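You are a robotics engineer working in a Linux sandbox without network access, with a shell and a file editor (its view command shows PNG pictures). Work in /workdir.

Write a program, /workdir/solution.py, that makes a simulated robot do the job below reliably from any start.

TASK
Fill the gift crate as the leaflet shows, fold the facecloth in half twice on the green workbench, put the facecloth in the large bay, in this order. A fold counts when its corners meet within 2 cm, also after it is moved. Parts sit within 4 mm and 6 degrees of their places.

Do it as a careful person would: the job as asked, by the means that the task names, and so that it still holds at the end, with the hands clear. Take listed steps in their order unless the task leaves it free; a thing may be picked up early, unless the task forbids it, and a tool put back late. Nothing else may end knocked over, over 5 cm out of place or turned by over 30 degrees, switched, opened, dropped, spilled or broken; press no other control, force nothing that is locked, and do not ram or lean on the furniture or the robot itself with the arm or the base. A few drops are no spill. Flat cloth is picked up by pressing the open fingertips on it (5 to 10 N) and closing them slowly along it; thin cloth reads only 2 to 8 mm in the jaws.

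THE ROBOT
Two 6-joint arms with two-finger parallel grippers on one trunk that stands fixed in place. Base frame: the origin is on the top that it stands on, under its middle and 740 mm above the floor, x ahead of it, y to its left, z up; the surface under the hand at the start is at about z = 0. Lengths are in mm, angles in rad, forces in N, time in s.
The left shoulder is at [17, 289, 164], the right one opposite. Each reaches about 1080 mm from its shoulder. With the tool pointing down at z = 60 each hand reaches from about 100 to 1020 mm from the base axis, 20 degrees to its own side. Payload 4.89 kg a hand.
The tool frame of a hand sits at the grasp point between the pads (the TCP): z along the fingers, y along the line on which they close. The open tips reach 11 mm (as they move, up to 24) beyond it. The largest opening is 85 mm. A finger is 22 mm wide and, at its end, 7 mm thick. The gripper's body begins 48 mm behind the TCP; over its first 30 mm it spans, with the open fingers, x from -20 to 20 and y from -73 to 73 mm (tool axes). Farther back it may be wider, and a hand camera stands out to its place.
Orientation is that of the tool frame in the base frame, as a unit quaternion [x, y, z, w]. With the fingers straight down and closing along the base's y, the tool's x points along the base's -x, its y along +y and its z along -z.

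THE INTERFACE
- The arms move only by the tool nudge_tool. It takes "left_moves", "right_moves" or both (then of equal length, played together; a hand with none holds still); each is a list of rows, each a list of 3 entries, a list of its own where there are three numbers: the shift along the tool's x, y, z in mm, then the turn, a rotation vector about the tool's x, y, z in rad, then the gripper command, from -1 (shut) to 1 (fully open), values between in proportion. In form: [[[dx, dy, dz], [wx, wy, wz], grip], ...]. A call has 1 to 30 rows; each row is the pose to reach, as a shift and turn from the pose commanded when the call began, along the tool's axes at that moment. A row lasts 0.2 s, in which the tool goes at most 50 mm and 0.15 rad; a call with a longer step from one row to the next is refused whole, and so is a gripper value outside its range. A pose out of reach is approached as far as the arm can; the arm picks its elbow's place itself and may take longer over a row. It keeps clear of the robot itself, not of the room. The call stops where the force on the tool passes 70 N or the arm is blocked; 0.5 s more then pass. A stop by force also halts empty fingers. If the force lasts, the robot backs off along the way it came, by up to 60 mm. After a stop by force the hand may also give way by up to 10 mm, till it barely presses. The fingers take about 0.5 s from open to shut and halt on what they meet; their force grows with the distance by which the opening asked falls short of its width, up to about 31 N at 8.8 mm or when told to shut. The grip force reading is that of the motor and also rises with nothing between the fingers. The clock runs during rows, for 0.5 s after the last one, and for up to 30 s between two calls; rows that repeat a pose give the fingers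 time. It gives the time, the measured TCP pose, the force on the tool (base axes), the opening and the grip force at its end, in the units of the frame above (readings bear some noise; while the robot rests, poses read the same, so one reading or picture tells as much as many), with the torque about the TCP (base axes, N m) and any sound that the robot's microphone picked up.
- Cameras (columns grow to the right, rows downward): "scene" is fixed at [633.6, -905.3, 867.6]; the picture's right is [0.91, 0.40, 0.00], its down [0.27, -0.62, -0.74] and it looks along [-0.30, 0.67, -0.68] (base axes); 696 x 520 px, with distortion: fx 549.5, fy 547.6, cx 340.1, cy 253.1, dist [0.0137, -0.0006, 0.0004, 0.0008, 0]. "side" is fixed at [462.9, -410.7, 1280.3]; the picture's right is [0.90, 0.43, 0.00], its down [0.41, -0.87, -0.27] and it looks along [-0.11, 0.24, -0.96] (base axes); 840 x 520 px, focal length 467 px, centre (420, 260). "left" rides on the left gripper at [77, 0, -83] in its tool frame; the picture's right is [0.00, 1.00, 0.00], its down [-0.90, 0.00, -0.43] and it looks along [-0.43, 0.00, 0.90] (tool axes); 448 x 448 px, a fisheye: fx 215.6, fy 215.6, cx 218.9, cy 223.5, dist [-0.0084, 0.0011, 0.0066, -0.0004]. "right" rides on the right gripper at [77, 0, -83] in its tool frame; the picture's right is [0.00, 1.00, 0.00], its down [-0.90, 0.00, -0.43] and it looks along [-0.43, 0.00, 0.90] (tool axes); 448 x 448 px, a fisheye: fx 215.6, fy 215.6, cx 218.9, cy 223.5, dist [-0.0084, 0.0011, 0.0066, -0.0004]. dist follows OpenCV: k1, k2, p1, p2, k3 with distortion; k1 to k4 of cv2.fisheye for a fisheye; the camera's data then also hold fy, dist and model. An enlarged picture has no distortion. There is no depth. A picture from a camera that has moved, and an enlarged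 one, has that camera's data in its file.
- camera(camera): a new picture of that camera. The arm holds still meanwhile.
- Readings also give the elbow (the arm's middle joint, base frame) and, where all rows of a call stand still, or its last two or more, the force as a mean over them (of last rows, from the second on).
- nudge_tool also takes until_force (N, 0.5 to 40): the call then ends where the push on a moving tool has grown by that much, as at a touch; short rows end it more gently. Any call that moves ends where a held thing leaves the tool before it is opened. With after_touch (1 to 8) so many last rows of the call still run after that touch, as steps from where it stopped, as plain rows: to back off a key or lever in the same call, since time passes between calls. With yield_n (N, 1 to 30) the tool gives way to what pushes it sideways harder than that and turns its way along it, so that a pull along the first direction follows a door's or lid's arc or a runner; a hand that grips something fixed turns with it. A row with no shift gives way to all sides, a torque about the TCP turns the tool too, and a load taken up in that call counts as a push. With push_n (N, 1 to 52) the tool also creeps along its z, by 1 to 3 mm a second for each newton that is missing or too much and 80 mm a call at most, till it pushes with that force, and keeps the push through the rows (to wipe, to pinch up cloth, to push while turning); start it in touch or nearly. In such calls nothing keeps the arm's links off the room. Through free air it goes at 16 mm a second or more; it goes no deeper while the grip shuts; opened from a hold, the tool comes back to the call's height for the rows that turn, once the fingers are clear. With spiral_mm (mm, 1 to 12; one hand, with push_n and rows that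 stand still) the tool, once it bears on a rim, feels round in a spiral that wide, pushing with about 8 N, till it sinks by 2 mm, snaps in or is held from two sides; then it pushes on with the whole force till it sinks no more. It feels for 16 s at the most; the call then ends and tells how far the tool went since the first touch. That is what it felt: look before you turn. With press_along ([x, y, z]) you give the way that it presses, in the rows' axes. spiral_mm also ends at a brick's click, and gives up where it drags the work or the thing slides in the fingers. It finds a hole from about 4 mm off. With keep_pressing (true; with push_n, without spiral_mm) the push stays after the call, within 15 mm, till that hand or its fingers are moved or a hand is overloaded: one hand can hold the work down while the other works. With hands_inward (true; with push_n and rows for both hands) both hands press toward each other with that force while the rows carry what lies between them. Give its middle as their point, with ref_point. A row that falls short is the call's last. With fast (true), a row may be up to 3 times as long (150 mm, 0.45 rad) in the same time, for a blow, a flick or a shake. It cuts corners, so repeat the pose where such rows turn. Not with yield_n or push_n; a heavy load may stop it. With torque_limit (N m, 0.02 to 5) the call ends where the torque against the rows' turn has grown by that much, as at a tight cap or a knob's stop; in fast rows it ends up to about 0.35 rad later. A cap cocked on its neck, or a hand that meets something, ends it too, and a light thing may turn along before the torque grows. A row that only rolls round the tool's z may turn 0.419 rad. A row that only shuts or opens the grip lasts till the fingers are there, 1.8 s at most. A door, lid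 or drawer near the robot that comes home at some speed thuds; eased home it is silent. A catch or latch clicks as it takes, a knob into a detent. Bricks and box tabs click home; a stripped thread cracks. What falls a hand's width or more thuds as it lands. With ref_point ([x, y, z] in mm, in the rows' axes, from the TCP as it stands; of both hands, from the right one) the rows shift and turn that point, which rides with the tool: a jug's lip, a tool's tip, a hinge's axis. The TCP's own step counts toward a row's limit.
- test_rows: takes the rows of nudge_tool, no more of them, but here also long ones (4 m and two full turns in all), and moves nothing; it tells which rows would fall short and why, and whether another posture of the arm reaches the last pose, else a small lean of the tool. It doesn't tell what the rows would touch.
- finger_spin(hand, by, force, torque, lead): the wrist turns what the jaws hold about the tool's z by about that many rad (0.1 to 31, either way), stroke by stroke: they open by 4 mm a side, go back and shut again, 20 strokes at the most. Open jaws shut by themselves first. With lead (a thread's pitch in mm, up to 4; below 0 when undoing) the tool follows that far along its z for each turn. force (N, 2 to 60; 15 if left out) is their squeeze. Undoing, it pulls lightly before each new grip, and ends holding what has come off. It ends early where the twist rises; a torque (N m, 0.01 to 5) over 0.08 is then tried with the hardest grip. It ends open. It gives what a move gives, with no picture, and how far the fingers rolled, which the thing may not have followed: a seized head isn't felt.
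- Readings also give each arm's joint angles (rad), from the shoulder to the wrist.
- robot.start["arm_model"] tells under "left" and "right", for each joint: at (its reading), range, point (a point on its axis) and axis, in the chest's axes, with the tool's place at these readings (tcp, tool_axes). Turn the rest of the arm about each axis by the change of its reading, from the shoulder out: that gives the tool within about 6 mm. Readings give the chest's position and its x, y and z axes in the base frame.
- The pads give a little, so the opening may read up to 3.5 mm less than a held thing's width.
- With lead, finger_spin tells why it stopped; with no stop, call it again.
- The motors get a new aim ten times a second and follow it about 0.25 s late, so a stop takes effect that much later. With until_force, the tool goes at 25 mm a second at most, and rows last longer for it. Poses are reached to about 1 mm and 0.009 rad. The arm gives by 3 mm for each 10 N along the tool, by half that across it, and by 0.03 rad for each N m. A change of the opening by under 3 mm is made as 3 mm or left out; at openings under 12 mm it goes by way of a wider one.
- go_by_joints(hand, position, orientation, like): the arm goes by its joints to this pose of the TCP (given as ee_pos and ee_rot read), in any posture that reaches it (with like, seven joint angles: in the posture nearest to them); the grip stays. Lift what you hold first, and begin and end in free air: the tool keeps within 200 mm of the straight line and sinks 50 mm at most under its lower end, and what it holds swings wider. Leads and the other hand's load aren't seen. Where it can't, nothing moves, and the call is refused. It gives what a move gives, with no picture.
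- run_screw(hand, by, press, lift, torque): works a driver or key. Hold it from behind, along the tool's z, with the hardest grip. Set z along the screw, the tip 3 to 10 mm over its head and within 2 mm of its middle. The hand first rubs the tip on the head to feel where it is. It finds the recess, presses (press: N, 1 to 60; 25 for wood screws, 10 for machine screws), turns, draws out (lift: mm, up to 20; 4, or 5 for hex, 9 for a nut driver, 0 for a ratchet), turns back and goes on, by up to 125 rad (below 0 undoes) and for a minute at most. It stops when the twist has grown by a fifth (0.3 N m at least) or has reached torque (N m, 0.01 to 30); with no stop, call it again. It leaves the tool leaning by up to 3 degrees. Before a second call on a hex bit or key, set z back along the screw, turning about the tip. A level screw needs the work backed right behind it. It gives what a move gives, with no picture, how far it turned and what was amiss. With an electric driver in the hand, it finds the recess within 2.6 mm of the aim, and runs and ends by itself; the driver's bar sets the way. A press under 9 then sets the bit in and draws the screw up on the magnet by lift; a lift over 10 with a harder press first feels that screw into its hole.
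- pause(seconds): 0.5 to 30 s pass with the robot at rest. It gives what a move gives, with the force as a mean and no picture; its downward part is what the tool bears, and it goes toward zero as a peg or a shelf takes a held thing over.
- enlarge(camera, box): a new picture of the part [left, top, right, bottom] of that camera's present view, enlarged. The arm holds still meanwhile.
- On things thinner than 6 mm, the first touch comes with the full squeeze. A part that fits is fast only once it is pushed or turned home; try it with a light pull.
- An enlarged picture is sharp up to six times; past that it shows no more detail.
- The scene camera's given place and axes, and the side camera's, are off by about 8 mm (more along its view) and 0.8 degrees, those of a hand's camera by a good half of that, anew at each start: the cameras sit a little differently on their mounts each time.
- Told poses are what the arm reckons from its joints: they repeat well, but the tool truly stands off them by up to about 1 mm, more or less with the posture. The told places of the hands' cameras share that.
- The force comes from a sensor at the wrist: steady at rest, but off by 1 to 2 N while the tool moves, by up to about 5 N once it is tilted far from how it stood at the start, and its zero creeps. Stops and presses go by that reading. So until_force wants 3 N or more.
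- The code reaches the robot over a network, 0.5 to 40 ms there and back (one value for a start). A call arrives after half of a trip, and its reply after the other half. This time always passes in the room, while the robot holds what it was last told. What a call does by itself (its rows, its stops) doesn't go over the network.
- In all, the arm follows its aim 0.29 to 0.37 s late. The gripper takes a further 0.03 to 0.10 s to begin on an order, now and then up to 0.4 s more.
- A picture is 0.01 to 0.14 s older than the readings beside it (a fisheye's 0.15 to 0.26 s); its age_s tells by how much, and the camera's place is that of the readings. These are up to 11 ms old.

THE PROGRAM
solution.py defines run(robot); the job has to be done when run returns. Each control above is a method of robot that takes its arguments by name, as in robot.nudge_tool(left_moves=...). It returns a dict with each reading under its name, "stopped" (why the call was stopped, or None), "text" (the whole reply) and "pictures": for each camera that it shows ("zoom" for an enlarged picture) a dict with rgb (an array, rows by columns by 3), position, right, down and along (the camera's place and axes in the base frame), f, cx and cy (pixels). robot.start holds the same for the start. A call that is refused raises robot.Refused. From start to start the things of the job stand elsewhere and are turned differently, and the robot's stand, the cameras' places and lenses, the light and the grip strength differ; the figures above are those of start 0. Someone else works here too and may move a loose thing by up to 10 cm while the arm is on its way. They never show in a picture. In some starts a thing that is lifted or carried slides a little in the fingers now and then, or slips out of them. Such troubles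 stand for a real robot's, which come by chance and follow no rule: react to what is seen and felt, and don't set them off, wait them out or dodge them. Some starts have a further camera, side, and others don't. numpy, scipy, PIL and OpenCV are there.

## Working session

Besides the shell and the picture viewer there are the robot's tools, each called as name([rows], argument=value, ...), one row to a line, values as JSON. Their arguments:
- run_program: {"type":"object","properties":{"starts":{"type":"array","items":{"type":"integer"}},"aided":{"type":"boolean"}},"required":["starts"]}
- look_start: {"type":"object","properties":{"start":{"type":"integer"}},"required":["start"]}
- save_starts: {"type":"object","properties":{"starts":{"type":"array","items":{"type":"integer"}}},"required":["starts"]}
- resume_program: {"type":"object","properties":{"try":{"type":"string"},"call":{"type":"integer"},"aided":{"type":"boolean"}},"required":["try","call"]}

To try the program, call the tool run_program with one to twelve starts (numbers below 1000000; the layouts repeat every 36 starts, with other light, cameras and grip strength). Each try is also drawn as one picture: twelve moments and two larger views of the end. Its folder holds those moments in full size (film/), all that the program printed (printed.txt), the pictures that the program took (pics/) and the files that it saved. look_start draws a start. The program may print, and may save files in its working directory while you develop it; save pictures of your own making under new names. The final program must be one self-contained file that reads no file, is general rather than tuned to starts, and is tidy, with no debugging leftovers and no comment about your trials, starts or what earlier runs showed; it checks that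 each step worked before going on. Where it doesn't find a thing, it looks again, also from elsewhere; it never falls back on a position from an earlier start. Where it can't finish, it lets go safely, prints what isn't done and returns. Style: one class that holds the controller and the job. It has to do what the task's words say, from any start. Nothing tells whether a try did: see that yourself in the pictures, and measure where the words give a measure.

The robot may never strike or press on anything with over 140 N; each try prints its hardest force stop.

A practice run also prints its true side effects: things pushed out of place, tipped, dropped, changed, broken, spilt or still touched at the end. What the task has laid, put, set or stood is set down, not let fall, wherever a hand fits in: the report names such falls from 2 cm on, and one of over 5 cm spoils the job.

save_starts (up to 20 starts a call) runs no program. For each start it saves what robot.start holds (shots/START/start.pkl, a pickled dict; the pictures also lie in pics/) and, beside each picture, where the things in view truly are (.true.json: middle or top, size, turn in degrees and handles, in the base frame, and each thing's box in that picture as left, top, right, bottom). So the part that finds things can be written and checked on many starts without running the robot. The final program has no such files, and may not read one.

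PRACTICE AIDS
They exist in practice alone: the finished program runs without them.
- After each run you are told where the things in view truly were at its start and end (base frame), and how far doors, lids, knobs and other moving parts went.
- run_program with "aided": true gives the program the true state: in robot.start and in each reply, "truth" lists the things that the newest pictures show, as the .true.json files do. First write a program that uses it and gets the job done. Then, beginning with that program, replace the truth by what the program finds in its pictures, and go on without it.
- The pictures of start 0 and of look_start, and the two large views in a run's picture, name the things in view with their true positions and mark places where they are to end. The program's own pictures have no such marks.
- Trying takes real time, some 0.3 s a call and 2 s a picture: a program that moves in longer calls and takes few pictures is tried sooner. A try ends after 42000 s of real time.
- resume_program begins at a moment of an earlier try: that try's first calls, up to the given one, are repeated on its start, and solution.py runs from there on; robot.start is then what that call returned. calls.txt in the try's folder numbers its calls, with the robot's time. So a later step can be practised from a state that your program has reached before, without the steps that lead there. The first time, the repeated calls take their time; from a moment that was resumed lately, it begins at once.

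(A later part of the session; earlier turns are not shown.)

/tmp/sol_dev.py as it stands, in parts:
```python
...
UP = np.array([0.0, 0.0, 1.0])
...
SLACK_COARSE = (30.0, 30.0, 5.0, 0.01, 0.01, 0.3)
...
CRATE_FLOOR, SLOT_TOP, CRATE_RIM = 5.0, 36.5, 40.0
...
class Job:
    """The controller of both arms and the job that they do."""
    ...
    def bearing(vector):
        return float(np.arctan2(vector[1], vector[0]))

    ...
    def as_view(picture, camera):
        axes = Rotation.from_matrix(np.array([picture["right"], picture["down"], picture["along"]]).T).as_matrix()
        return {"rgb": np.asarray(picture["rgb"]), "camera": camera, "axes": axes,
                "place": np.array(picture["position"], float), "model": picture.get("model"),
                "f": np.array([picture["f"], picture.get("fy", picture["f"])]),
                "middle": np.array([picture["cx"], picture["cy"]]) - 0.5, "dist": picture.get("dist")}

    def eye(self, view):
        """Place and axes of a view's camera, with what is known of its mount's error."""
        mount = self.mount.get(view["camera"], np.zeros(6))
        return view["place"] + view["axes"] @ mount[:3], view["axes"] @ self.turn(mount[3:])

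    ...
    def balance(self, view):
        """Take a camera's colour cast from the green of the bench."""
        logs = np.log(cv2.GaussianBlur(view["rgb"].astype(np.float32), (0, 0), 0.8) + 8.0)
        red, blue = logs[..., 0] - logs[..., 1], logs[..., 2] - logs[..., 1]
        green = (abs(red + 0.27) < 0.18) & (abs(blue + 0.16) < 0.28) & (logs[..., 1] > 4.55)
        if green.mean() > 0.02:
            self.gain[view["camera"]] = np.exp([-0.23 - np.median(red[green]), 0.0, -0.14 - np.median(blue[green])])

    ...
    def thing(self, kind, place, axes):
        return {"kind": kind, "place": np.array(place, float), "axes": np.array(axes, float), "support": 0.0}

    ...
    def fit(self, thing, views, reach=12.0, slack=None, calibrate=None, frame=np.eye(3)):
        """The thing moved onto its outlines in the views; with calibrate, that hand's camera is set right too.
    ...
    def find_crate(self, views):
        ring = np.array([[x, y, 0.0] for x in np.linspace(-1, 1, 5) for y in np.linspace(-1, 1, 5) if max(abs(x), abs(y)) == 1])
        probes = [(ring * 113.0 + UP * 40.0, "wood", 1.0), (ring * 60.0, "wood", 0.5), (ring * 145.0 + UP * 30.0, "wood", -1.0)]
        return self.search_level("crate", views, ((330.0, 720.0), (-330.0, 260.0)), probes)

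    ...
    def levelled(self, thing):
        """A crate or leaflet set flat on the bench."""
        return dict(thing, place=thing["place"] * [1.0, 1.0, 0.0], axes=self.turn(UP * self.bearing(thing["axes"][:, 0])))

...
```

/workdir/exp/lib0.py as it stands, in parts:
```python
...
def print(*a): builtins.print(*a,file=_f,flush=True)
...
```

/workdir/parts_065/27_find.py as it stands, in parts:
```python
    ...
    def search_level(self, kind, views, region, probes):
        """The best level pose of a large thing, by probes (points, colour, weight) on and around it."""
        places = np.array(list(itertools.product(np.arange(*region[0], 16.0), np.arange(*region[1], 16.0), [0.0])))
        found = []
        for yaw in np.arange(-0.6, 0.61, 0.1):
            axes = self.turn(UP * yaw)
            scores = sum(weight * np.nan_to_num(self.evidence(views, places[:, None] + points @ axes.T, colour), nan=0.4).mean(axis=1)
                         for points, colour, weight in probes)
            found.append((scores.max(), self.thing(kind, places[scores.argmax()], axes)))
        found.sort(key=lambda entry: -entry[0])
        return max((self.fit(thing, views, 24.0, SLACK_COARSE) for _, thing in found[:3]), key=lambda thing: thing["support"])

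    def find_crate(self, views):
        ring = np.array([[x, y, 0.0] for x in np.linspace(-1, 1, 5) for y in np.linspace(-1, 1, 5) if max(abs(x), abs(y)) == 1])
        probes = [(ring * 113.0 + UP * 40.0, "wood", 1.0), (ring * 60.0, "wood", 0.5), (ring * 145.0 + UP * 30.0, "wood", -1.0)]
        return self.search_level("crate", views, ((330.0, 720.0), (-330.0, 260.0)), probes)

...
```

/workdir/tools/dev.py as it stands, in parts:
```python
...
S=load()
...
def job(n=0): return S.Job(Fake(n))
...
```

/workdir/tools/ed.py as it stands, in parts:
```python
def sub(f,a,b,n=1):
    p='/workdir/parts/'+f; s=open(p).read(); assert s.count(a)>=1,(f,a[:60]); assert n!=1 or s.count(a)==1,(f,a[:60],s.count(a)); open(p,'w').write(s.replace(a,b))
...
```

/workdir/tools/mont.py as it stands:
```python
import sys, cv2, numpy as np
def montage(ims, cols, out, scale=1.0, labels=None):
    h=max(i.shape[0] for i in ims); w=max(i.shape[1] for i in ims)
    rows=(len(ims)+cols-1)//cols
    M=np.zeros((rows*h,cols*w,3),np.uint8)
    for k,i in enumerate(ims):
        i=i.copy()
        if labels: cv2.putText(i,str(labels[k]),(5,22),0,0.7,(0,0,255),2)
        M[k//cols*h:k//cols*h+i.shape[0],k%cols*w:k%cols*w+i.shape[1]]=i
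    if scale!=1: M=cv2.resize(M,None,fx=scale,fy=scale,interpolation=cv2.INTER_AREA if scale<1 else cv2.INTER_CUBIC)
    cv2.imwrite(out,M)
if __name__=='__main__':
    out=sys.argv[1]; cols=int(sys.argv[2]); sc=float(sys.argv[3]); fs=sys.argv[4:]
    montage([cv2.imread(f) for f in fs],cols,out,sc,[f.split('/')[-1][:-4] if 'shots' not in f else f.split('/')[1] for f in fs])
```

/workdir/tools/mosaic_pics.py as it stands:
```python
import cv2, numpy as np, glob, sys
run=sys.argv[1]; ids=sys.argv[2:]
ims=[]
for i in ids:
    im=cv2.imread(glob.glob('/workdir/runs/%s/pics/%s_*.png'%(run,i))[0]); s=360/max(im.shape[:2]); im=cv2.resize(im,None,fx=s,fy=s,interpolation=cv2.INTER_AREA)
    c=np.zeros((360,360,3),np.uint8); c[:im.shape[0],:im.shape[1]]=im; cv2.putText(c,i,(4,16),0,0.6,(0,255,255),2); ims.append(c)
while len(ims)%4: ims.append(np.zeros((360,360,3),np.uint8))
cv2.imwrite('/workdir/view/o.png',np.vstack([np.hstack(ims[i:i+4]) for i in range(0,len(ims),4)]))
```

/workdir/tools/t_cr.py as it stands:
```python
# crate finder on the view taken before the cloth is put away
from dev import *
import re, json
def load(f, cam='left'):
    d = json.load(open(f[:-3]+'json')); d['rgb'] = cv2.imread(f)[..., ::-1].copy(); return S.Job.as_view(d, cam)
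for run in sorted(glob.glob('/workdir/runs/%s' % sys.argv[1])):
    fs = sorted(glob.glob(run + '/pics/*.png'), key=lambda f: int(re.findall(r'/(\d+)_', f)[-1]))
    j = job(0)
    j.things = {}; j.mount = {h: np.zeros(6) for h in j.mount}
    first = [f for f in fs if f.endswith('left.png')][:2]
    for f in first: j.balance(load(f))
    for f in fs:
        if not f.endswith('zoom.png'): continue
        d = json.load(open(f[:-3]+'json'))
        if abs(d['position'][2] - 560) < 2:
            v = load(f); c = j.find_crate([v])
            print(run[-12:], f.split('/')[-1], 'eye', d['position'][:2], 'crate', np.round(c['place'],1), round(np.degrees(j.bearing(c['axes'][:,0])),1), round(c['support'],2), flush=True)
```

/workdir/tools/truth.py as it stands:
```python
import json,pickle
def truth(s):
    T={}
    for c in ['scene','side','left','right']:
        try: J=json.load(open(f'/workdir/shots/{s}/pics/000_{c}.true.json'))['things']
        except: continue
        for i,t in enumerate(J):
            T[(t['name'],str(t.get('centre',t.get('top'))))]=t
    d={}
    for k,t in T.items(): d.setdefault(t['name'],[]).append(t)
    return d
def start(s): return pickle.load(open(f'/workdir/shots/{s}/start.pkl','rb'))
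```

```bash
cd /workdir/tools; sed -n 1,10p ../parts/20_camera.py; sed -n 35,110p ../parts/20_camera.py; grep -n '"tool"' *.py | head -5
```

```text
    # ------------------------------------------------------------------ cameras

    def lens_in_tool(self, hand):
        """The told place and axes of a hand's camera in its tool frame."""
        place, axes = self.tool(hand)
        view = self.as_view(self.start["pictures"][hand], hand)
        return axes.T @ (view["place"] - place), axes.T @ view["axes"]

    @staticmethod
    def rays(self, view, pixels):
        flat = (np.asarray(pixels, float) - view["middle"]) / view["f"]
        if view["model"] == "fisheye":
            radius = np.maximum(np.linalg.norm(flat, axis=-1, keepdims=True), 1e-9)
            angle = radius / np.polyval([*view["dist"][::-1], 1.0], radius**2)
            flat = flat / radius * np.tan(np.minimum(angle, 1.5))
        return np.concatenate([flat, np.ones_like(flat[..., :1])], axis=-1) @ self.eye(view)[1].T

    def on_level(self, view, pixels, z):
        """Where the rays of these pixels meet the level z."""
        place, rays = self.eye(view)[0], self.rays(view, pixels)
        return place + rays * ((z - place[2]) / np.minimum(rays[..., 2:], -1e-3))

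    @staticmethod
    def sample(image, pixels, outside=0.0):
        """Bilinear values of an image at any array of pixels."""
        flat = np.asarray(pixels, np.float32).reshape(-1, 2)
        padded = np.zeros((-(-len(flat) // 1024) * 1024, 2), np.float32)
        padded[:len(flat)] = flat
        values = cv2.remap(image, padded.reshape(-1, 1024, 2), None, cv2.INTER_LINEAR, borderValue=(outside,) * 4)
        return values.reshape((-1,) + image.shape[2:])[:len(flat)].reshape(np.shape(pixels)[:-1] + image.shape[2:])

    def look(self, hand, points=None, margin=0.0):
        """A picture of a hand's camera: the whole view, or enlarged to these points and a margin round them."""
        if not self.at_rest:
            # A picture is older than the readings, so the arms have to stand still for a moment before it.
            self.call("pause", seconds=0.5)
        if points is None:
            view = self.as_view(self.call("camera", camera=hand)["pictures"][hand], hand)
        else:
            view = self.as_view(self.call("enlarge", camera=hand, box=self.box_round(hand, points, margin))
                                ["pictures"]["zoom"], hand)
        view["tool"], view["gap"] = self.tool(hand), self.opening(hand)
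        return view

    def lens_view(self, hand, place, axes):
        """What is known of a hand camera's view, were the tool to stand there."""
        return dict(self.as_view(self.start["pictures"][hand], hand), place=place + axes @ self.lens[hand][0],
                    axes=axes @ self.lens[hand][1], tool=(place, axes), gap=self.gap[hand])

    def box_round(self, hand, points, margin):
        lens = self.lens_view(hand, *self.tool(hand))
        place, axes = self.eye(lens)
        around = np.atleast_2d(points)[:, None, :] + margin * np.r_[np.eye(3), -np.eye(3)]
        local = (around.reshape(-1, 3) - place) @ axes
        flat = local[:, :2] / np.maximum(local[:, 2:], 1.0)
        half = np.clip(np.ptp(flat, axis=0).max() / 2, 0.14, 1.1)
        middle = np.clip((flat.min(axis=0) + flat.max(axis=0)) / 2, half - [1.3, 1.5], [1.3, 1.5] - half)
        corners = np.array([[*(middle + half * np.array(signs)), 1.0] for signs in itertools.product((-1, 1), repeat=2)])
        pixels = self.project(lens, place + corners @ axes.T)
        box = [pixels[:2, 0].max(), pixels[::2, 1].max(), pixels[2:, 0].min(), pixels[1::2, 1].min()]
        return [int(np.clip(round(value), 0, lens["rgb"].shape[0])) for value in box]

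    def over(self, hand, point, height, yaw=0.0, pitch=0.0):
        """The pose with the camera this high over a point; a pitch turns the camera towards straight down."""
        pose = self.at(point, height, yaw, self.lean_to(-self.heading(yaw), pitch))
        return self.shifted(pose, -self.axes(pose) @ self.lens[hand][0])

    def vantage(self, hand, eyes, points, yaws=None, beside=()):
        """A pose with the camera at one of the eyes that sees the points and keeps clear, also of these poses of the other arm."""
        points, best = np.atleast_2d(points), (-np.inf, None)
        for rank, eye in enumerate(np.asarray(eyes, float)):
            sight = self.unit(points.mean(axis=0) - eye)
            lean = self.lean_to(sight, np.arccos(-sight[2])) if yaws is None else (0.0, 0.0)
            for yaw in np.arange(0.0, 2 * np.pi, np.pi / 4) if yaws is None else yaws:
                pose = self.at(eye, None, yaw, lean)
                pose = self.unwound(hand, self.shifted(pose, -self.axes(pose) @ self.lens[hand][0]))
                room = self.clearance(hand, pose)
                if room > 5.0:
                    room = min([room] + [self.arms_apart({hand: pose, self.other(hand): other}) - 20.0 for other in beside])
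                    seen = self.visible(self.lens_view(hand, pose[:3], self.axes(pose)), points).mean()
                    merit = min(room, 35.0) + 80.0 * seen - 2.0 * abs(pose[5] - self.pose(hand)[5]) - abs(self.twist(hand, pose)) - 3.0 * rank
                    if room > 5.0 and merit > best[0]:
                        best = (merit, pose)
        return best[1]
```

```bash
cd /workdir/tools; grep -n "def visible" -A22 ../parts/25_fit.py; python3 - <<'EOF'
s=open('t_cr.py').read()
s=s.replace("return S.Job.as_view(d, cam)","v = S.Job.as_view(d, cam); v['tool'] = (v['place'] + [0, 0, 900.], np.eye(3)); v['gap'] = 85.; return v")
open('t_cr.py','w').write(s)
EOF
python3 t_cr.py '066_start131'
```

```text
118:    def visible(self, view, points):
119-        """Which points lie inside the picture and are hidden neither by the gripper nor by what is masked in it."""
120-        pixels, (eye, eye_axes) = self.project(view, points), self.eye(view)
121-        seen = np.all((pixels > 3.0) & (pixels < np.array(view["rgb"].shape[1::-1]) - 4.0), axis=-1)
122-        place, axes = view["tool"]
123-        for middle, half in self.hand_boxes(view["gap"]):
124-            seen &= self.entry((eye - place) @ axes, (points - eye) @ axes, middle, np.add(half, 3.0)) > 1.0
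125-        if "depth" in view:
126-            seen &= (points - eye) @ eye_axes[:, 2] < self.sample(view["depth"], np.round(pixels)) + 7.0
127-        return seen
128-
129-    def silhouette(self, view, thing, points):
130-        """Points along the outline of a solid, in its own frame, with the outward normals in the picture."""
131-        pixels = self.project(view, self.placed(thing, points))
132-        hull = cv2.convexHull(pixels.astype(np.float32), returnPoints=False)[:, 0]
133-        starts, ends = points[hull], points[np.roll(hull, -1)]
134-        lengths = np.linalg.norm(ends - starts, axis=1)
135-        counts = np.where(lengths > 6.0, np.ceil(np.sqrt(lengths) * 2.5), np.where(lengths > 3.7, 4, 1)).astype(int)
136-        edges = np.repeat(np.arange(len(hull)), counts)
137-        shares = np.concatenate([(np.arange(count) + 1.0) / (count + 1.0) for count in counts])[:, None]
138-        own = starts[edges] + shares * (ends - starts)[edges]
139-        along = (self.project(view, self.placed(thing, own + 0.01 * (ends - starts)[edges]))
140-                 - self.project(view, self.placed(thing, own)))
066_start131 517_zoom.png eye [496.9, -124.0] crate [481.1  41.6  -0.1] -0.3 0.76
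066_start131 731_zoom.png eye [514.2, 37.4] crate [483.6  41.4  -5.1] -0.4 0.84
066_start131 932_zoom.png eye [516.3, 38.1] crate [483.3  41.6  -5.3] -0.4 0.83
066_start131 962_zoom.png eye [440.5, 3.8] crate [485.   37.8  -0. ] -0.4 0.91
```

```bash
cd /workdir/tools; for i in 925 936 937 948 951 962; do cat ../runs/066_start131/pics/${i}_zoom.json; echo; done; grep -n "SLACK" ../parts/00_head.py; for r in 124 125 126 127 128 129 130 132 133 134 135; do f=$(ls ../runs/066_start$r/pics/*.json | sort -t/ -k5 -n | tail -5); echo $r; for g in $f; do python3 -c "import json,sys; print('  ', '$g'.split('/')[-1], json.load(open('$g'))['position'], end='')"; done; echo; done
```

```text
{"position": [378.4, 383.4, 500.0], "right": [1.0, 0.0064, -0.0068], "down": [0.0088, -0.9026, 0.4306], "along": [-0.0034, -0.4306, -0.9026], "f": 346.7, "cx": 223.5, "cy": 435.6, "age_s": 0.215}
{"position": [462.2, 421.7, 192.3], "right": [0.873, -0.4189, -0.2498], "down": [-0.2943, -0.8609, 0.4151], "along": [-0.389, -0.2888, -0.8748], "f": 932.0, "cx": 43.3, "cy": 34.0, "age_s": 0.223}
{"position": [462.2, 421.7, 192.3], "right": [0.873, -0.4189, -0.2498], "down": [-0.2943, -0.8609, 0.4151], "along": [-0.389, -0.2888, -0.8748], "f": 658.7, "cx": 39.3, "cy": 547.8, "age_s": 0.22}
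{"position": [569.1, 38.5, 499.4], "right": [0.0004, -1.0, -0.0013], "down": [-0.8999, -0.001, 0.4363], "along": [-0.4363, 0.001, -0.8999], "f": 344.3, "cx": 226.4, "cy": 436.6, "age_s": 0.213}
{"position": [482.7, 103.7, 225.0], "right": [-0.0007, -0.9995, 0.0304], "down": [-0.9228, 0.0123, 0.3851], "along": [-0.3852, -0.0277, -0.9224], "f": 536.6, "cx": 237.5, "cy": 508.9, "age_s": 0.198}
{"position": [440.5, 3.8, 560.7], "right": [0.0041, -0.9995, 0.0291], "down": [-0.5822, 0.0213, 0.8128], "along": [-0.8131, -0.0202, -0.5818], "f": 400.7, "cx": 208.7, "cy": 421.0, "age_s": 0.198}
22:MOUNT_SLACK = (5.0, 5.0, 8.0, 0.01, 0.01, 0.01)
23:SLACK_FREE = (30.0, 30.0, 10.0, 0.2, 0.2, 0.4)
24:SLACK_NEAR = (5.0, 5.0, 3.0, 0.05, 0.05, 0.1)
25:SLACK_FIXED = (0.3, 0.3, 0.3, 0.003, 0.003, 0.003)
26:SLACK_LEVEL = (30.0, 30.0, 0.01, 1e-4, 1e-4, 0.3)
27:SLACK_RESTING = (10.0, 10.0, 0.2, 0.002, 0.002, 0.2)
28:SLACK_COARSE = (30.0, 30.0, 5.0, 0.01, 0.01, 0.3)
71:HEM_SLACK, HEM_SHIFT = 12.0, 10.0
124
   615_zoom.json [592.6, -19.0, 560.6]   619_zoom.json [467.3, 379.5, 192.8]   620_zoom.json [467.3, 379.5, 192.8]   632_zoom.json [588.9, -21.1, 499.7]   635_zoom.json [534.0, 61.0, 225.5]
125
   628_zoom.json [595.0, -66.9, 558.6]   632_zoom.json [468.0, 249.2, 191.3]   633_zoom.json [468.0, 249.2, 191.3]   645_zoom.json [592.7, -145.4, 499.8]   648_zoom.json [525.8, -65.4, 225.4]
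126
   675_zoom.json [595.4, 5.4, 558.2]   679_zoom.json [481.9, 406.6, 194.5]   680_zoom.json [481.9, 406.6, 194.5]   691_zoom.json [592.5, 10.0, 500.7]   695_zoom.json [518.5, 92.2, 225.2]
127
   545_zoom.json [594.6, -6.7, 560.2]   550_zoom.json [481.8, 401.2, 193.5]   551_zoom.json [481.8, 401.2, 193.5]   563_zoom.json [590.8, -2.0, 501.0]   566_zoom.json [516.4, 73.4, 225.3]
128
   1366_zoom.json [379.4, 273.7, 193.3]   1367_zoom.json [379.4, 273.7, 193.3]   1378_zoom.json [523.5, -66.2, 499.4]   1381_zoom.json [448.7, 11.2, 224.9]   1392_zoom.json [446.0, -48.7, 560.2]
129
   911_zoom.json [529.5, -57.8, 558.5]   918_zoom.json [417.9, 324.0, 193.9]   919_zoom.json [417.9, 324.0, 193.9]   930_zoom.json [523.1, -54.4, 500.4]   933_zoom.json [446.9, 20.5, 225.1]
130
   1041_zoom.json [567.0, -64.3, 560.4]   1045_zoom.json [471.8, 353.0, 194.5]   1046_zoom.json [471.8, 353.0, 194.4]   1057_zoom.json [563.3, -65.7, 500.5]   1060_zoom.json [497.8, 13.8, 224.9]
132
   545_zoom.json [568.7, -12.1, 560.1]   549_zoom.json [443.6, 355.7, 194.7]   550_zoom.json [443.6, 355.7, 194.7]   561_zoom.json [565.5, -13.8, 499.6]   565_zoom.json [491.4, 60.4, 224.9]
133
   661_zoom.json [536.2, -47.3, 559.6]   666_zoom.json [459.2, 362.2, 194.0]   667_zoom.json [459.2, 362.2, 194.0]   678_zoom.json [533.8, -47.2, 500.3]   681_zoom.json [464.3, 26.0, 225.0]
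134
   574_zoom.json [580.9, -92.5, 559.0]   580_zoom.json [459.8, 303.4, 193.9]   581_zoom.json [459.8, 303.4, 193.9]   592_zoom.json [574.2, -87.8, 499.7]   595_zoom.json [515.8, 2.3, 225.5]
135
   1049_zoom.json [408.5, 217.2, 193.5]   1050_zoom.json [408.5, 217.2, 193.5]   1062_zoom.json [590.7, 4.9, 500.1]   1065_zoom.json [528.5, 96.8, 225.2]   1075_zoom.json [502.1, -73.2, 561.6]
```

```bash
cd /workdir/tools; grep -n "find_crate\|follow_crate\|search_level" ../parts/*.py | cut -c1-170; cat > t_cr.py <<'EOF'
# crate finder on the views from 560 mm, with random mount errors
from dev import *
import re, json, time
def load(f, cam='left'):
    d = json.load(open(f[:-3]+'json')); d['rgb'] = cv2.imread(f)[..., ::-1].copy(); v = S.Job.as_view(d, cam); v['tool'] = (v['place'] + [0, 0, 900.], np.eye(3)); v['gap'] = 85.; return v
rng = np.random.default_rng(0)
N = int(sys.argv[2])
for run in sorted(glob.glob('/workdir/runs/%s' % sys.argv[1])):
    fs = sorted(glob.glob(run + '/pics/*.png'), key=lambda f: int(re.findall(r'/(\d+)_', f)[-1]))
    j = job(0)
    j.things = {}
    for f in [f for f in fs if f.endswith('left.png')][:2]: j.balance(load(f))
    fs = [f for f in fs if f.endswith('zoom.png')]
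    z = [json.load(open(f[:-3]+'json'))['position'][2] for f in fs]
    for i, f in enumerate(fs[:-2]):
        if abs(z[i] - 560) < 3 and abs(z[i+1] - 193) < 4 and abs(z[i+1] - z[i+2]) < .3:
            out = []; t = time.time()
            for k in range(N):
                j.mount['left'] = rng.normal(size=6) * [3, 3, 4, .007, .007, .007]
                c = j.find_crate([load(f)]); out.append('(%d,%d,%d|%.2f)' % (*c['place'][:2], np.degrees(j.bearing(c['axes'][:,0])), c['support']))
            print(run[-12:], f.split('/')[-1][:-9], *out, '%.1fs' % ((time.time() - t) / N), flush=True)
EOF
python3 t_cr.py '066_start131' 16; timeout 400 python3 t_cr.py '066_start1*' 6
```

```text
../parts/27_find.py:13:    def search_level(self, kind, views, region, probes):
../parts/27_find.py:25:    def find_crate(self, views):
../parts/27_find.py:28:        return self.search_level("crate", views, ((330.0, 720.0), (-330.0, 260.0)), probes)
../parts/27_find.py:41:        return self.search_level("leaflet", views, ((60.0, 400.0), (-330.0, 260.0)), probes)
../parts/30_scene.py:66:        finders = {name: find for name, find in (("crate", self.find_crate), ("leaflet", self.find_leaflet)) if name in names}
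../parts/30_scene.py:85:    def find_crate_again(self, hand):
../parts/30_scene.py:88:            crate = self.find_crate([view])
../parts/30_scene.py:94:    def follow_crate(self, views):
../parts/30_scene.py:98:            crate = self.find_crate(views)
../parts/30_scene.py:117:            self.find_crate_again(hand)
../parts/30_scene.py:148:                self.follow_crate(views)
../parts/30_scene.py:166:            self.follow_crate([self.look(hand, self.rim(), 40.0)])
../parts/35_parts.py:393:            crates[1] = self.find_crate(wide[1:])
../parts/35_parts.py:398:                self.find_crate_again(self.other(hand))
../parts/40_cloth.py:688:                self.find_crate_again("left")
066_start131 731 (482,41,0|0.84) (485,35,0|0.84) (474,41,0|0.84) (483,44,0|0.84) (485,38,0|0.85) (481,44,0|0.84) (479,46,-1|0.84) (496,37,0|0.83) (490,32,0|0.85) (474,42,0|0.84) (482,39,0|0.83) (489,28,0|0.85) (485,34,0|0.84) (480,33,0|0.84) (479,43,-1|0.84) (485,35,0|0.85) 1.1s
066_start131 932 (487,40,0|0.83) (481,37,0|0.81) (476,41,0|0.84) (489,43,0|0.81) (483,33,0|0.83) (475,37,0|0.83) (491,42,0|0.83) (478,39,0|0.83) (483,45,0|0.83) (480,40,0|0.83) (485,34,0|0.83) (479,38,0|0.82) (491,37,0|0.82) (478,48,0|0.82) (481,42,0|0.82) (472,35,0|0.83) 1.1s
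066_start124 615 (554,-17,-1|0.86) (548,-20,-1|0.87) (554,-9,-1|0.87) (557,-17,-2|0.86) (552,-19,-1|0.87) (557,-16,-1|0.87) 1.1s
066_start125 628 (572,-132,-3|0.84) (563,-148,-3|0.84) (558,-142,-3|0.84) (568,-126,-2|0.86) (565,-136,-2|0.86) (554,-141,-3|0.84) 1.1s
066_start126 675 (562,4,4|0.84) (561,9,5|0.84) (572,10,4|0.84) (563,5,4|0.85) (568,2,5|0.85) (566,8,4|0.84) 1.1s
066_start127 545 (574,-7,3|0.88) (560,-9,2|0.88) (566,0,3|0.88) (574,-3,2|0.88) (559,-7,3|0.88) (572,-4,3|0.89) 1.1s
066_start128 1362 (493,-64,-3|0.90) (499,-63,-2|0.90) (499,-54,-2|0.90) (500,-61,-2|0.90) (492,-52,-2|0.90) (495,-70,-2|0.90) 1.1s
066_start129 911 (494,-54,0|0.90) (505,-55,0|0.90) (490,-59,0|0.91) (500,-54,0|0.91) (494,-47,0|0.90) (495,-50,0|0.91) 1.1s
066_start130 784 (551,-61,0|0.84) (540,-66,0|0.84) (534,-71,0|0.85) (539,-48,0|0.84) (533,-75,0|0.84) (525,-65,0|0.83) 1.1s
066_start130 1041 (540,-66,0|0.83) (529,-58,0|0.84) (534,-59,0|0.84) (530,-70,0|0.84) (546,-66,0|0.84) (543,-59,0|0.84) 1.1s
066_start131 731 (485,35,0|0.84) (477,41,0|0.84) (488,24,0|0.84) (481,44,0|0.84) (483,43,0|0.83) (477,36,0|0.84) 1.1s
066_start131 932 (485,39,0|0.83) (484,43,0|0.81) (480,35,0|0.81) (487,35,0|0.83) (485,50,0|0.83) (492,43,0|0.83) 1.1s
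066_start132 545 (526,-12,0|0.87) (544,-9,0|0.87) (541,-20,0|0.87) (532,-16,0|0.87) (535,-8,0|0.87) (541,-16,0|0.87) 1.1s
066_start133 661 (510,-52,0|0.84) (506,-41,0|0.84) (509,-40,1|0.84) (509,-48,0|0.84) (499,-50,0|0.84) (500,-49,0|0.85) 1.1s
066_start134 574 (551,-91,1|0.85) (548,-96,1|0.85) (544,-91,1|0.85) (548,-85,2|0.85) (556,-81,2|0.86) (550,-82,1|0.85) 1.1s
066_start135 843 (564,5,-11|0.84) (558,18,-12|0.84) (558,8,-10|0.84) (560,10,-11|0.84) (554,5,-11|0.83) (560,17,-11|0.84) 1.1s
066_start135 1044 (562,1,-10|0.84) (562,4,-10|0.85) (559,0,-10|0.85) (559,1,-10|0.84) (558,4,-11|0.84) (566,10,-10|0.85) 1.1s
```

```bash
cd /workdir/tools; grep -n "balance(" ../parts/*.py; python3 - <<'EOF'
s=open('t_cr.py').read()
s=s.replace("v['tool'] = (v['place'] + [0, 0, 900.], np.eye(3))","A = v['axes'] @ j.lens[cam][1].T; v['tool'] = (v['place'] - A @ j.lens[cam][0], A)")
s=s.replace("    for f in [f for f in fs if f.endswith('left.png')][:2]: j.balance(load(f))\n","    for f in [f for f in fs if f.endswith('left.png')][:2]: j.balance(load(f))\n    g = j.gain['left'].copy()\n")
s=s.replace("                c = j.find_crate(","                j.gain['left'] = g * np.exp(rng.normal(size=3) * [.02, 0, .02])\n                c = j.find_crate(")
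open('t_cr.py','w').write(s)
EOF
ls ../runs/066_start131/pics/*left.png; python3 t_cr.py '066_start131' 24
```

```text
../parts/25_fit.py:4:    def balance(self, view):
../parts/30_scene.py:74:            self.balance(view)
../parts/90_job.py:7:            self.balance(self.as_view(self.start["pictures"][hand], hand))
../runs/066_start131/pics/000_left.png
../runs/066_start131/pics/004_left.png
../runs/066_start131/pics/522_left.png
066_start131 731 (482,41,0|0.81) (476,33,0|0.85) (483,44,0|0.81) (479,38,0|0.84) (479,46,-1|0.81) (487,41,0|0.84) (474,42,0|0.86) (487,47,0|0.87) (485,34,0|0.84) (485,39,0|0.83) (485,35,0|0.83) (477,37,0|0.86) (477,41,0|0.84) (488,40,0|0.86) (476,37,0|0.84) (491,26,0|0.84) (483,45,0|0.84) (479,45,0|0.86) (479,38,0|0.83) (480,40,0|0.82) (482,42,0|0.84) (481,53,0|0.80) (477,38,0|0.84) (486,40,0|0.83) 1.1s
066_start131 932 (479,56,0|0.83) (482,37,0|0.87) (523,43,0|0.54) (490,35,0|0.84) (484,45,0|0.83) (483,45,0|0.81) (488,34,0|0.81) (480,40,0|0.81) (485,36,0|0.85) (487,48,0|0.85) (481,44,0|0.82) (486,40,0|0.85) (485,39,0|0.83) (480,42,0|0.86) (487,35,0|0.79) (488,49,0|0.84) (474,33,0|0.81) (488,44,0|0.84) (481,34,0|0.83) (479,46,0|0.83) (487,45,0|0.84) (486,41,0|0.81) (484,44,0|0.86) (483,32,0|0.84) 1.1s
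```

```bash
cd /workdir/tools; python3 - <<'EOF'
from ed import *
sub('27_find.py','''        return max((self.fit(thing, views, 24.0, SLACK_COARSE) for _, thing in found[:3]), key=lambda thing: thing["support"])
''','''        guesses = [thing for _, thing in found[:3]] + [self.levelled(known) for name, known in self.things.items() if name == kind]
        return max((self.fit(guess, views, 24.0, SLACK_COARSE) for guess in guesses), key=lambda thing: thing["support"])
''')
sub('27_find.py','''"""The best level pose of a large thing, by probes (points, colour, weight) on and around it."""''','''"""The best level pose of a large thing, by probes (points, colour, weight) on and around it, or near where it was last seen."""''')
sub('27_find.py','''        probes = [(ring * 113.0 + UP * 40.0, "wood", 1.0), (ring * 60.0, "wood", 0.5), (ring * 145.0 + UP * 30.0, "wood", -1.0)]
''','''        walls = ring * 113.0 + UP * CRATE_RIM
        probes = [(walls, "wood", 1.0), (walls, "bench", -1.0), (ring * 60.0, "wood", 0.5), (ring * 145.0 + UP * 30.0, "wood", -1.0)]
''')
EOF
python3 t_cr.py '066_start131' 24; cat ../runs/066_start129/printed.txt; ls ../runs/066_start129/pics | grep png | head -120 | tr '\n' ' '
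```

```text
066_start131 731 (482,41,0|0.81) (476,33,0|0.85) (483,44,0|0.81) (479,38,0|0.84) (479,46,-1|0.81) (487,41,0|0.84) (474,42,0|0.86) (487,47,0|0.87) (485,34,0|0.84) (485,39,0|0.83) (485,35,0|0.83) (477,37,0|0.86) (477,41,0|0.84) (488,40,0|0.86) (476,37,0|0.84) (491,26,0|0.84) (483,45,0|0.84) (479,45,0|0.86) (479,38,0|0.83) (480,40,0|0.82) (482,42,0|0.85) (481,53,0|0.80) (477,38,0|0.84) (486,40,0|0.83) 1.5s
066_start131 932 (479,56,0|0.83) (482,37,0|0.87) (466,44,0|0.80) (490,35,0|0.84) (484,45,0|0.83) (483,45,0|0.81) (488,34,0|0.81) (480,40,0|0.81) (485,36,0|0.85) (487,48,0|0.85) (481,44,0|0.82) (486,40,0|0.85) (485,39,0|0.83) (480,42,0|0.86) (487,35,0|0.79) (488,49,0|0.84) (474,33,0|0.81) (488,44,0|0.84) (481,34,0|0.83) (479,46,0|0.83) (487,45,0|0.84) (486,41,0|0.81) (484,44,0|0.86) (483,32,0|0.84) 1.5s
Trying again: the right arm was stopped: stopped in row 8 (right hand): the held thing left the tool; the commanded pose is now the measured one
Trying again: the fingers did not get the long divider
Trying again: the fingers did not get the long divider
Trying again: the fingers did not get the long divider
Trying again: the fingers did not get the long divider
Trying again: the fingers did not get the long divider
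Trying again: the fingers did not get the long divider
Trying again: the fingers did not get the long divider
Trying again: the fingers did not get the long divider
Trying again: the fingers did not get the long divider
Trying again: the fingers did not get the long divider
Trying again: the right arm was stopped: stopped in row 4 (right hand): the held thing left the tool; the commanded pose is now the measured one
The job is done.
000_left.png 000_right.png 000_scene.png 000_side.png 004_left.png 008_zoom.png 013_zoom.png 017_zoom.png 020_zoom.png 024_zoom.png 027_zoom.png 043_zoom.png 048_zoom.png 052_zoom.png 055_zoom.png 059_zoom.png 062_zoom.png 066_zoom.png 069_zoom.png 073_zoom.png 077_zoom.png 081_zoom.png 084_zoom.png 097_zoom.png 101_zoom.png 104_zoom.png 108_zoom.png 111_zoom.png 114_zoom.png 115_zoom.png 119_zoom.png 129_zoom.png 132_zoom.png 135_zoom.png 136_zoom.png 140_zoom.png 150_zoom.png 153_zoom.png 156_zoom.png 157_zoom.png 161_zoom.png 171_zoom.png 174_zoom.png 177_zoom.png 178_zoom.png 188_zoom.png 191_zoom.png 194_zoom.png 195_zoom.png 198_zoom.png 208_zoom.png 211_zoom.png 215_zoom.png 216_zoom.png 219_zoom.png 229_zoom.png 232_zoom.png 235_zoom.png 236_zoom.png 239_zoom.png 249_zoom.png 252_zoom.png 256_zoom.png 257_zoom.png 266_zoom.png 269_zoom.png 272_zoom.png 273_zoom.png 276_zoom.png 286_zoom.png 289_zoom.png 292_zoom.png 293_zoom.png 297_zoom.png 306_zoom.png 309_zoom.png 312_zoom.png 313_zoom.png 322_zoom.png 325_zoom.png 328_zoom.png 329_zoom.png 334_zoom.png 343_zoom.png 346_zoom.png 349_zoom.png 350_zoom.png 354_zoom.png 363_zoom.png 366_zoom.png 369_zoom.png 370_zoom.png 379_zoom.png 382_zoom.png 385_zoom.png 386_zoom.png 391_zoom.png 401_zoom.png 402_zoom.png 414_zoom.png 415_zoom.png 416_zoom.png 417_zoom.png 423_zoom.png 424_zoom.png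 425_zoom.png 426_zoom.png 436_zoom.png 437_zoom.png 438_zoom.png 439_zoom.png 442_zoom.png 445_zoom.png 458_zoom.png 459_zoom.png 460_zoom.png 461_zoom.png 467_zoom.png 468_zoom.png 469_zoom.png 
```

View /workdir/runs/066_start129/film.png

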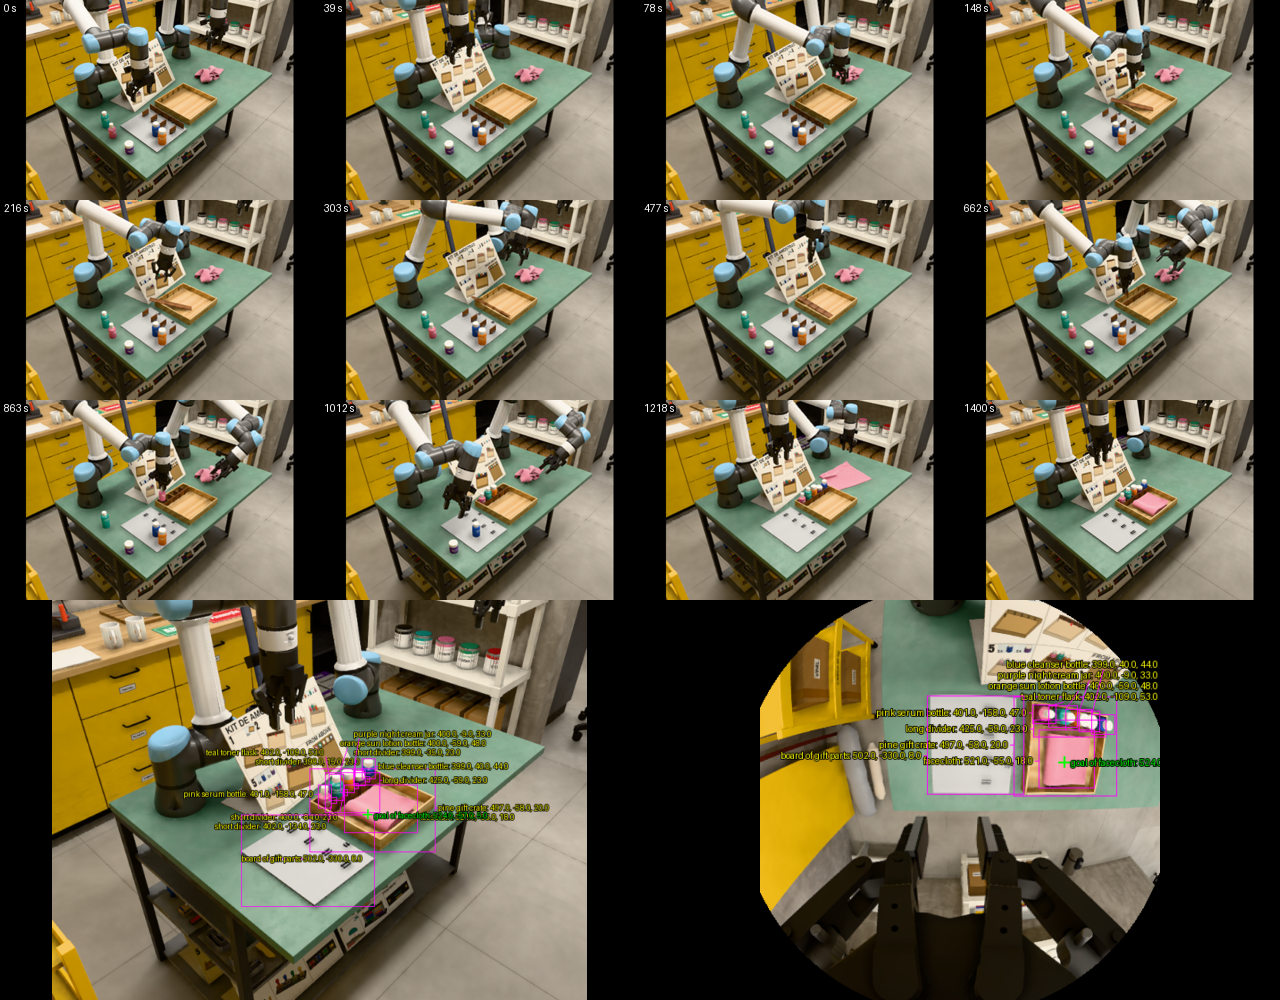

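```bash
cd /workdir/tools; python3 mosaic_pics.py 066_start129 114 135 156 177 194 215 235 256 272 292 312 328; grep -n "def " ../parts/35_parts.py
```

```text
4:    def grips(self, thing):
40:    def grip_pose(self, hand, thing, grip):
44:    def backed(self, pose, distance):
47:    def alike(self, pose, other):
51:    def lies_low(self, thing):
54:    def plan_pick(self, name, shift=0.0, without=None):
80:    def in_small_bays(self, name):
85:    def pick(self, kind):
104:    def dig_out(self, name):
117:    def clear_round(self, name):
126:    def shifts(self, name, lengths):
133:        def apart(shift):
141:    def plan_drag(self, name, anyhow):
158:    def drag(self, name, anyhow):
169:        def room(press):
187:    def lift(self, name, views=()):
194:        def check(views, reach):
213:    def take(self, hand, thing, grip, pose):
234:    def back_off(self, hand, distance):
239:    def check_hold(self, hand):
245:    def carried(self, hand, pose=None):
251:    def note_carried(self, hand, thing):
255:    def holding_pose(self, hand, place, axes):
260:    def let_go(self, hand, spare=14.0, back=70.0):
266:    def set_down(self, hand, aside=False):
301:    def plan_hand_over(self, giver):
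328:    def hand_over(self, giver):
353:    def seating_pose(self, hand, step, way, lift=0.0):
363:    def plan_seating(self, hand, step):
374:    def post_watcher(self, hand, step, way):
387:    def aligned_views(self, hand, points):
408:    def fit_carried(self, hand, views):
413:        def merit(fit):
428:    def measure_carried(self, hand):
434:    def seat(self, hand, step, way):
469:    def lower(self, hand, step, way):
474:        def sink(level, force, step):
488:    def rub(self, hand, radius, press, swing):
495:    def withdraw(self, hand, step, way):
507:    def in_place(self, hand, step):
518:    def next_step(self):
521:    def bring(self, afresh):
536:    def fill(self):
554:    def recover(self, trouble):
569:    def make_room(self, poses, hands=HANDS):
578:    def make_room_to_pick(self, names):
586:    def spot(self, thing):
590:    def note_leaflet(self, spot):
595:    def leaflet_way(self, goal):
602:        def room(spot):
612:    def slide_plans(self, way, hands):
632:    def slide_leaflet(self, goal, hands=HANDS):
651:    def leaflet_is_at(self, spot):
654:    def return_leaflet(self):
```

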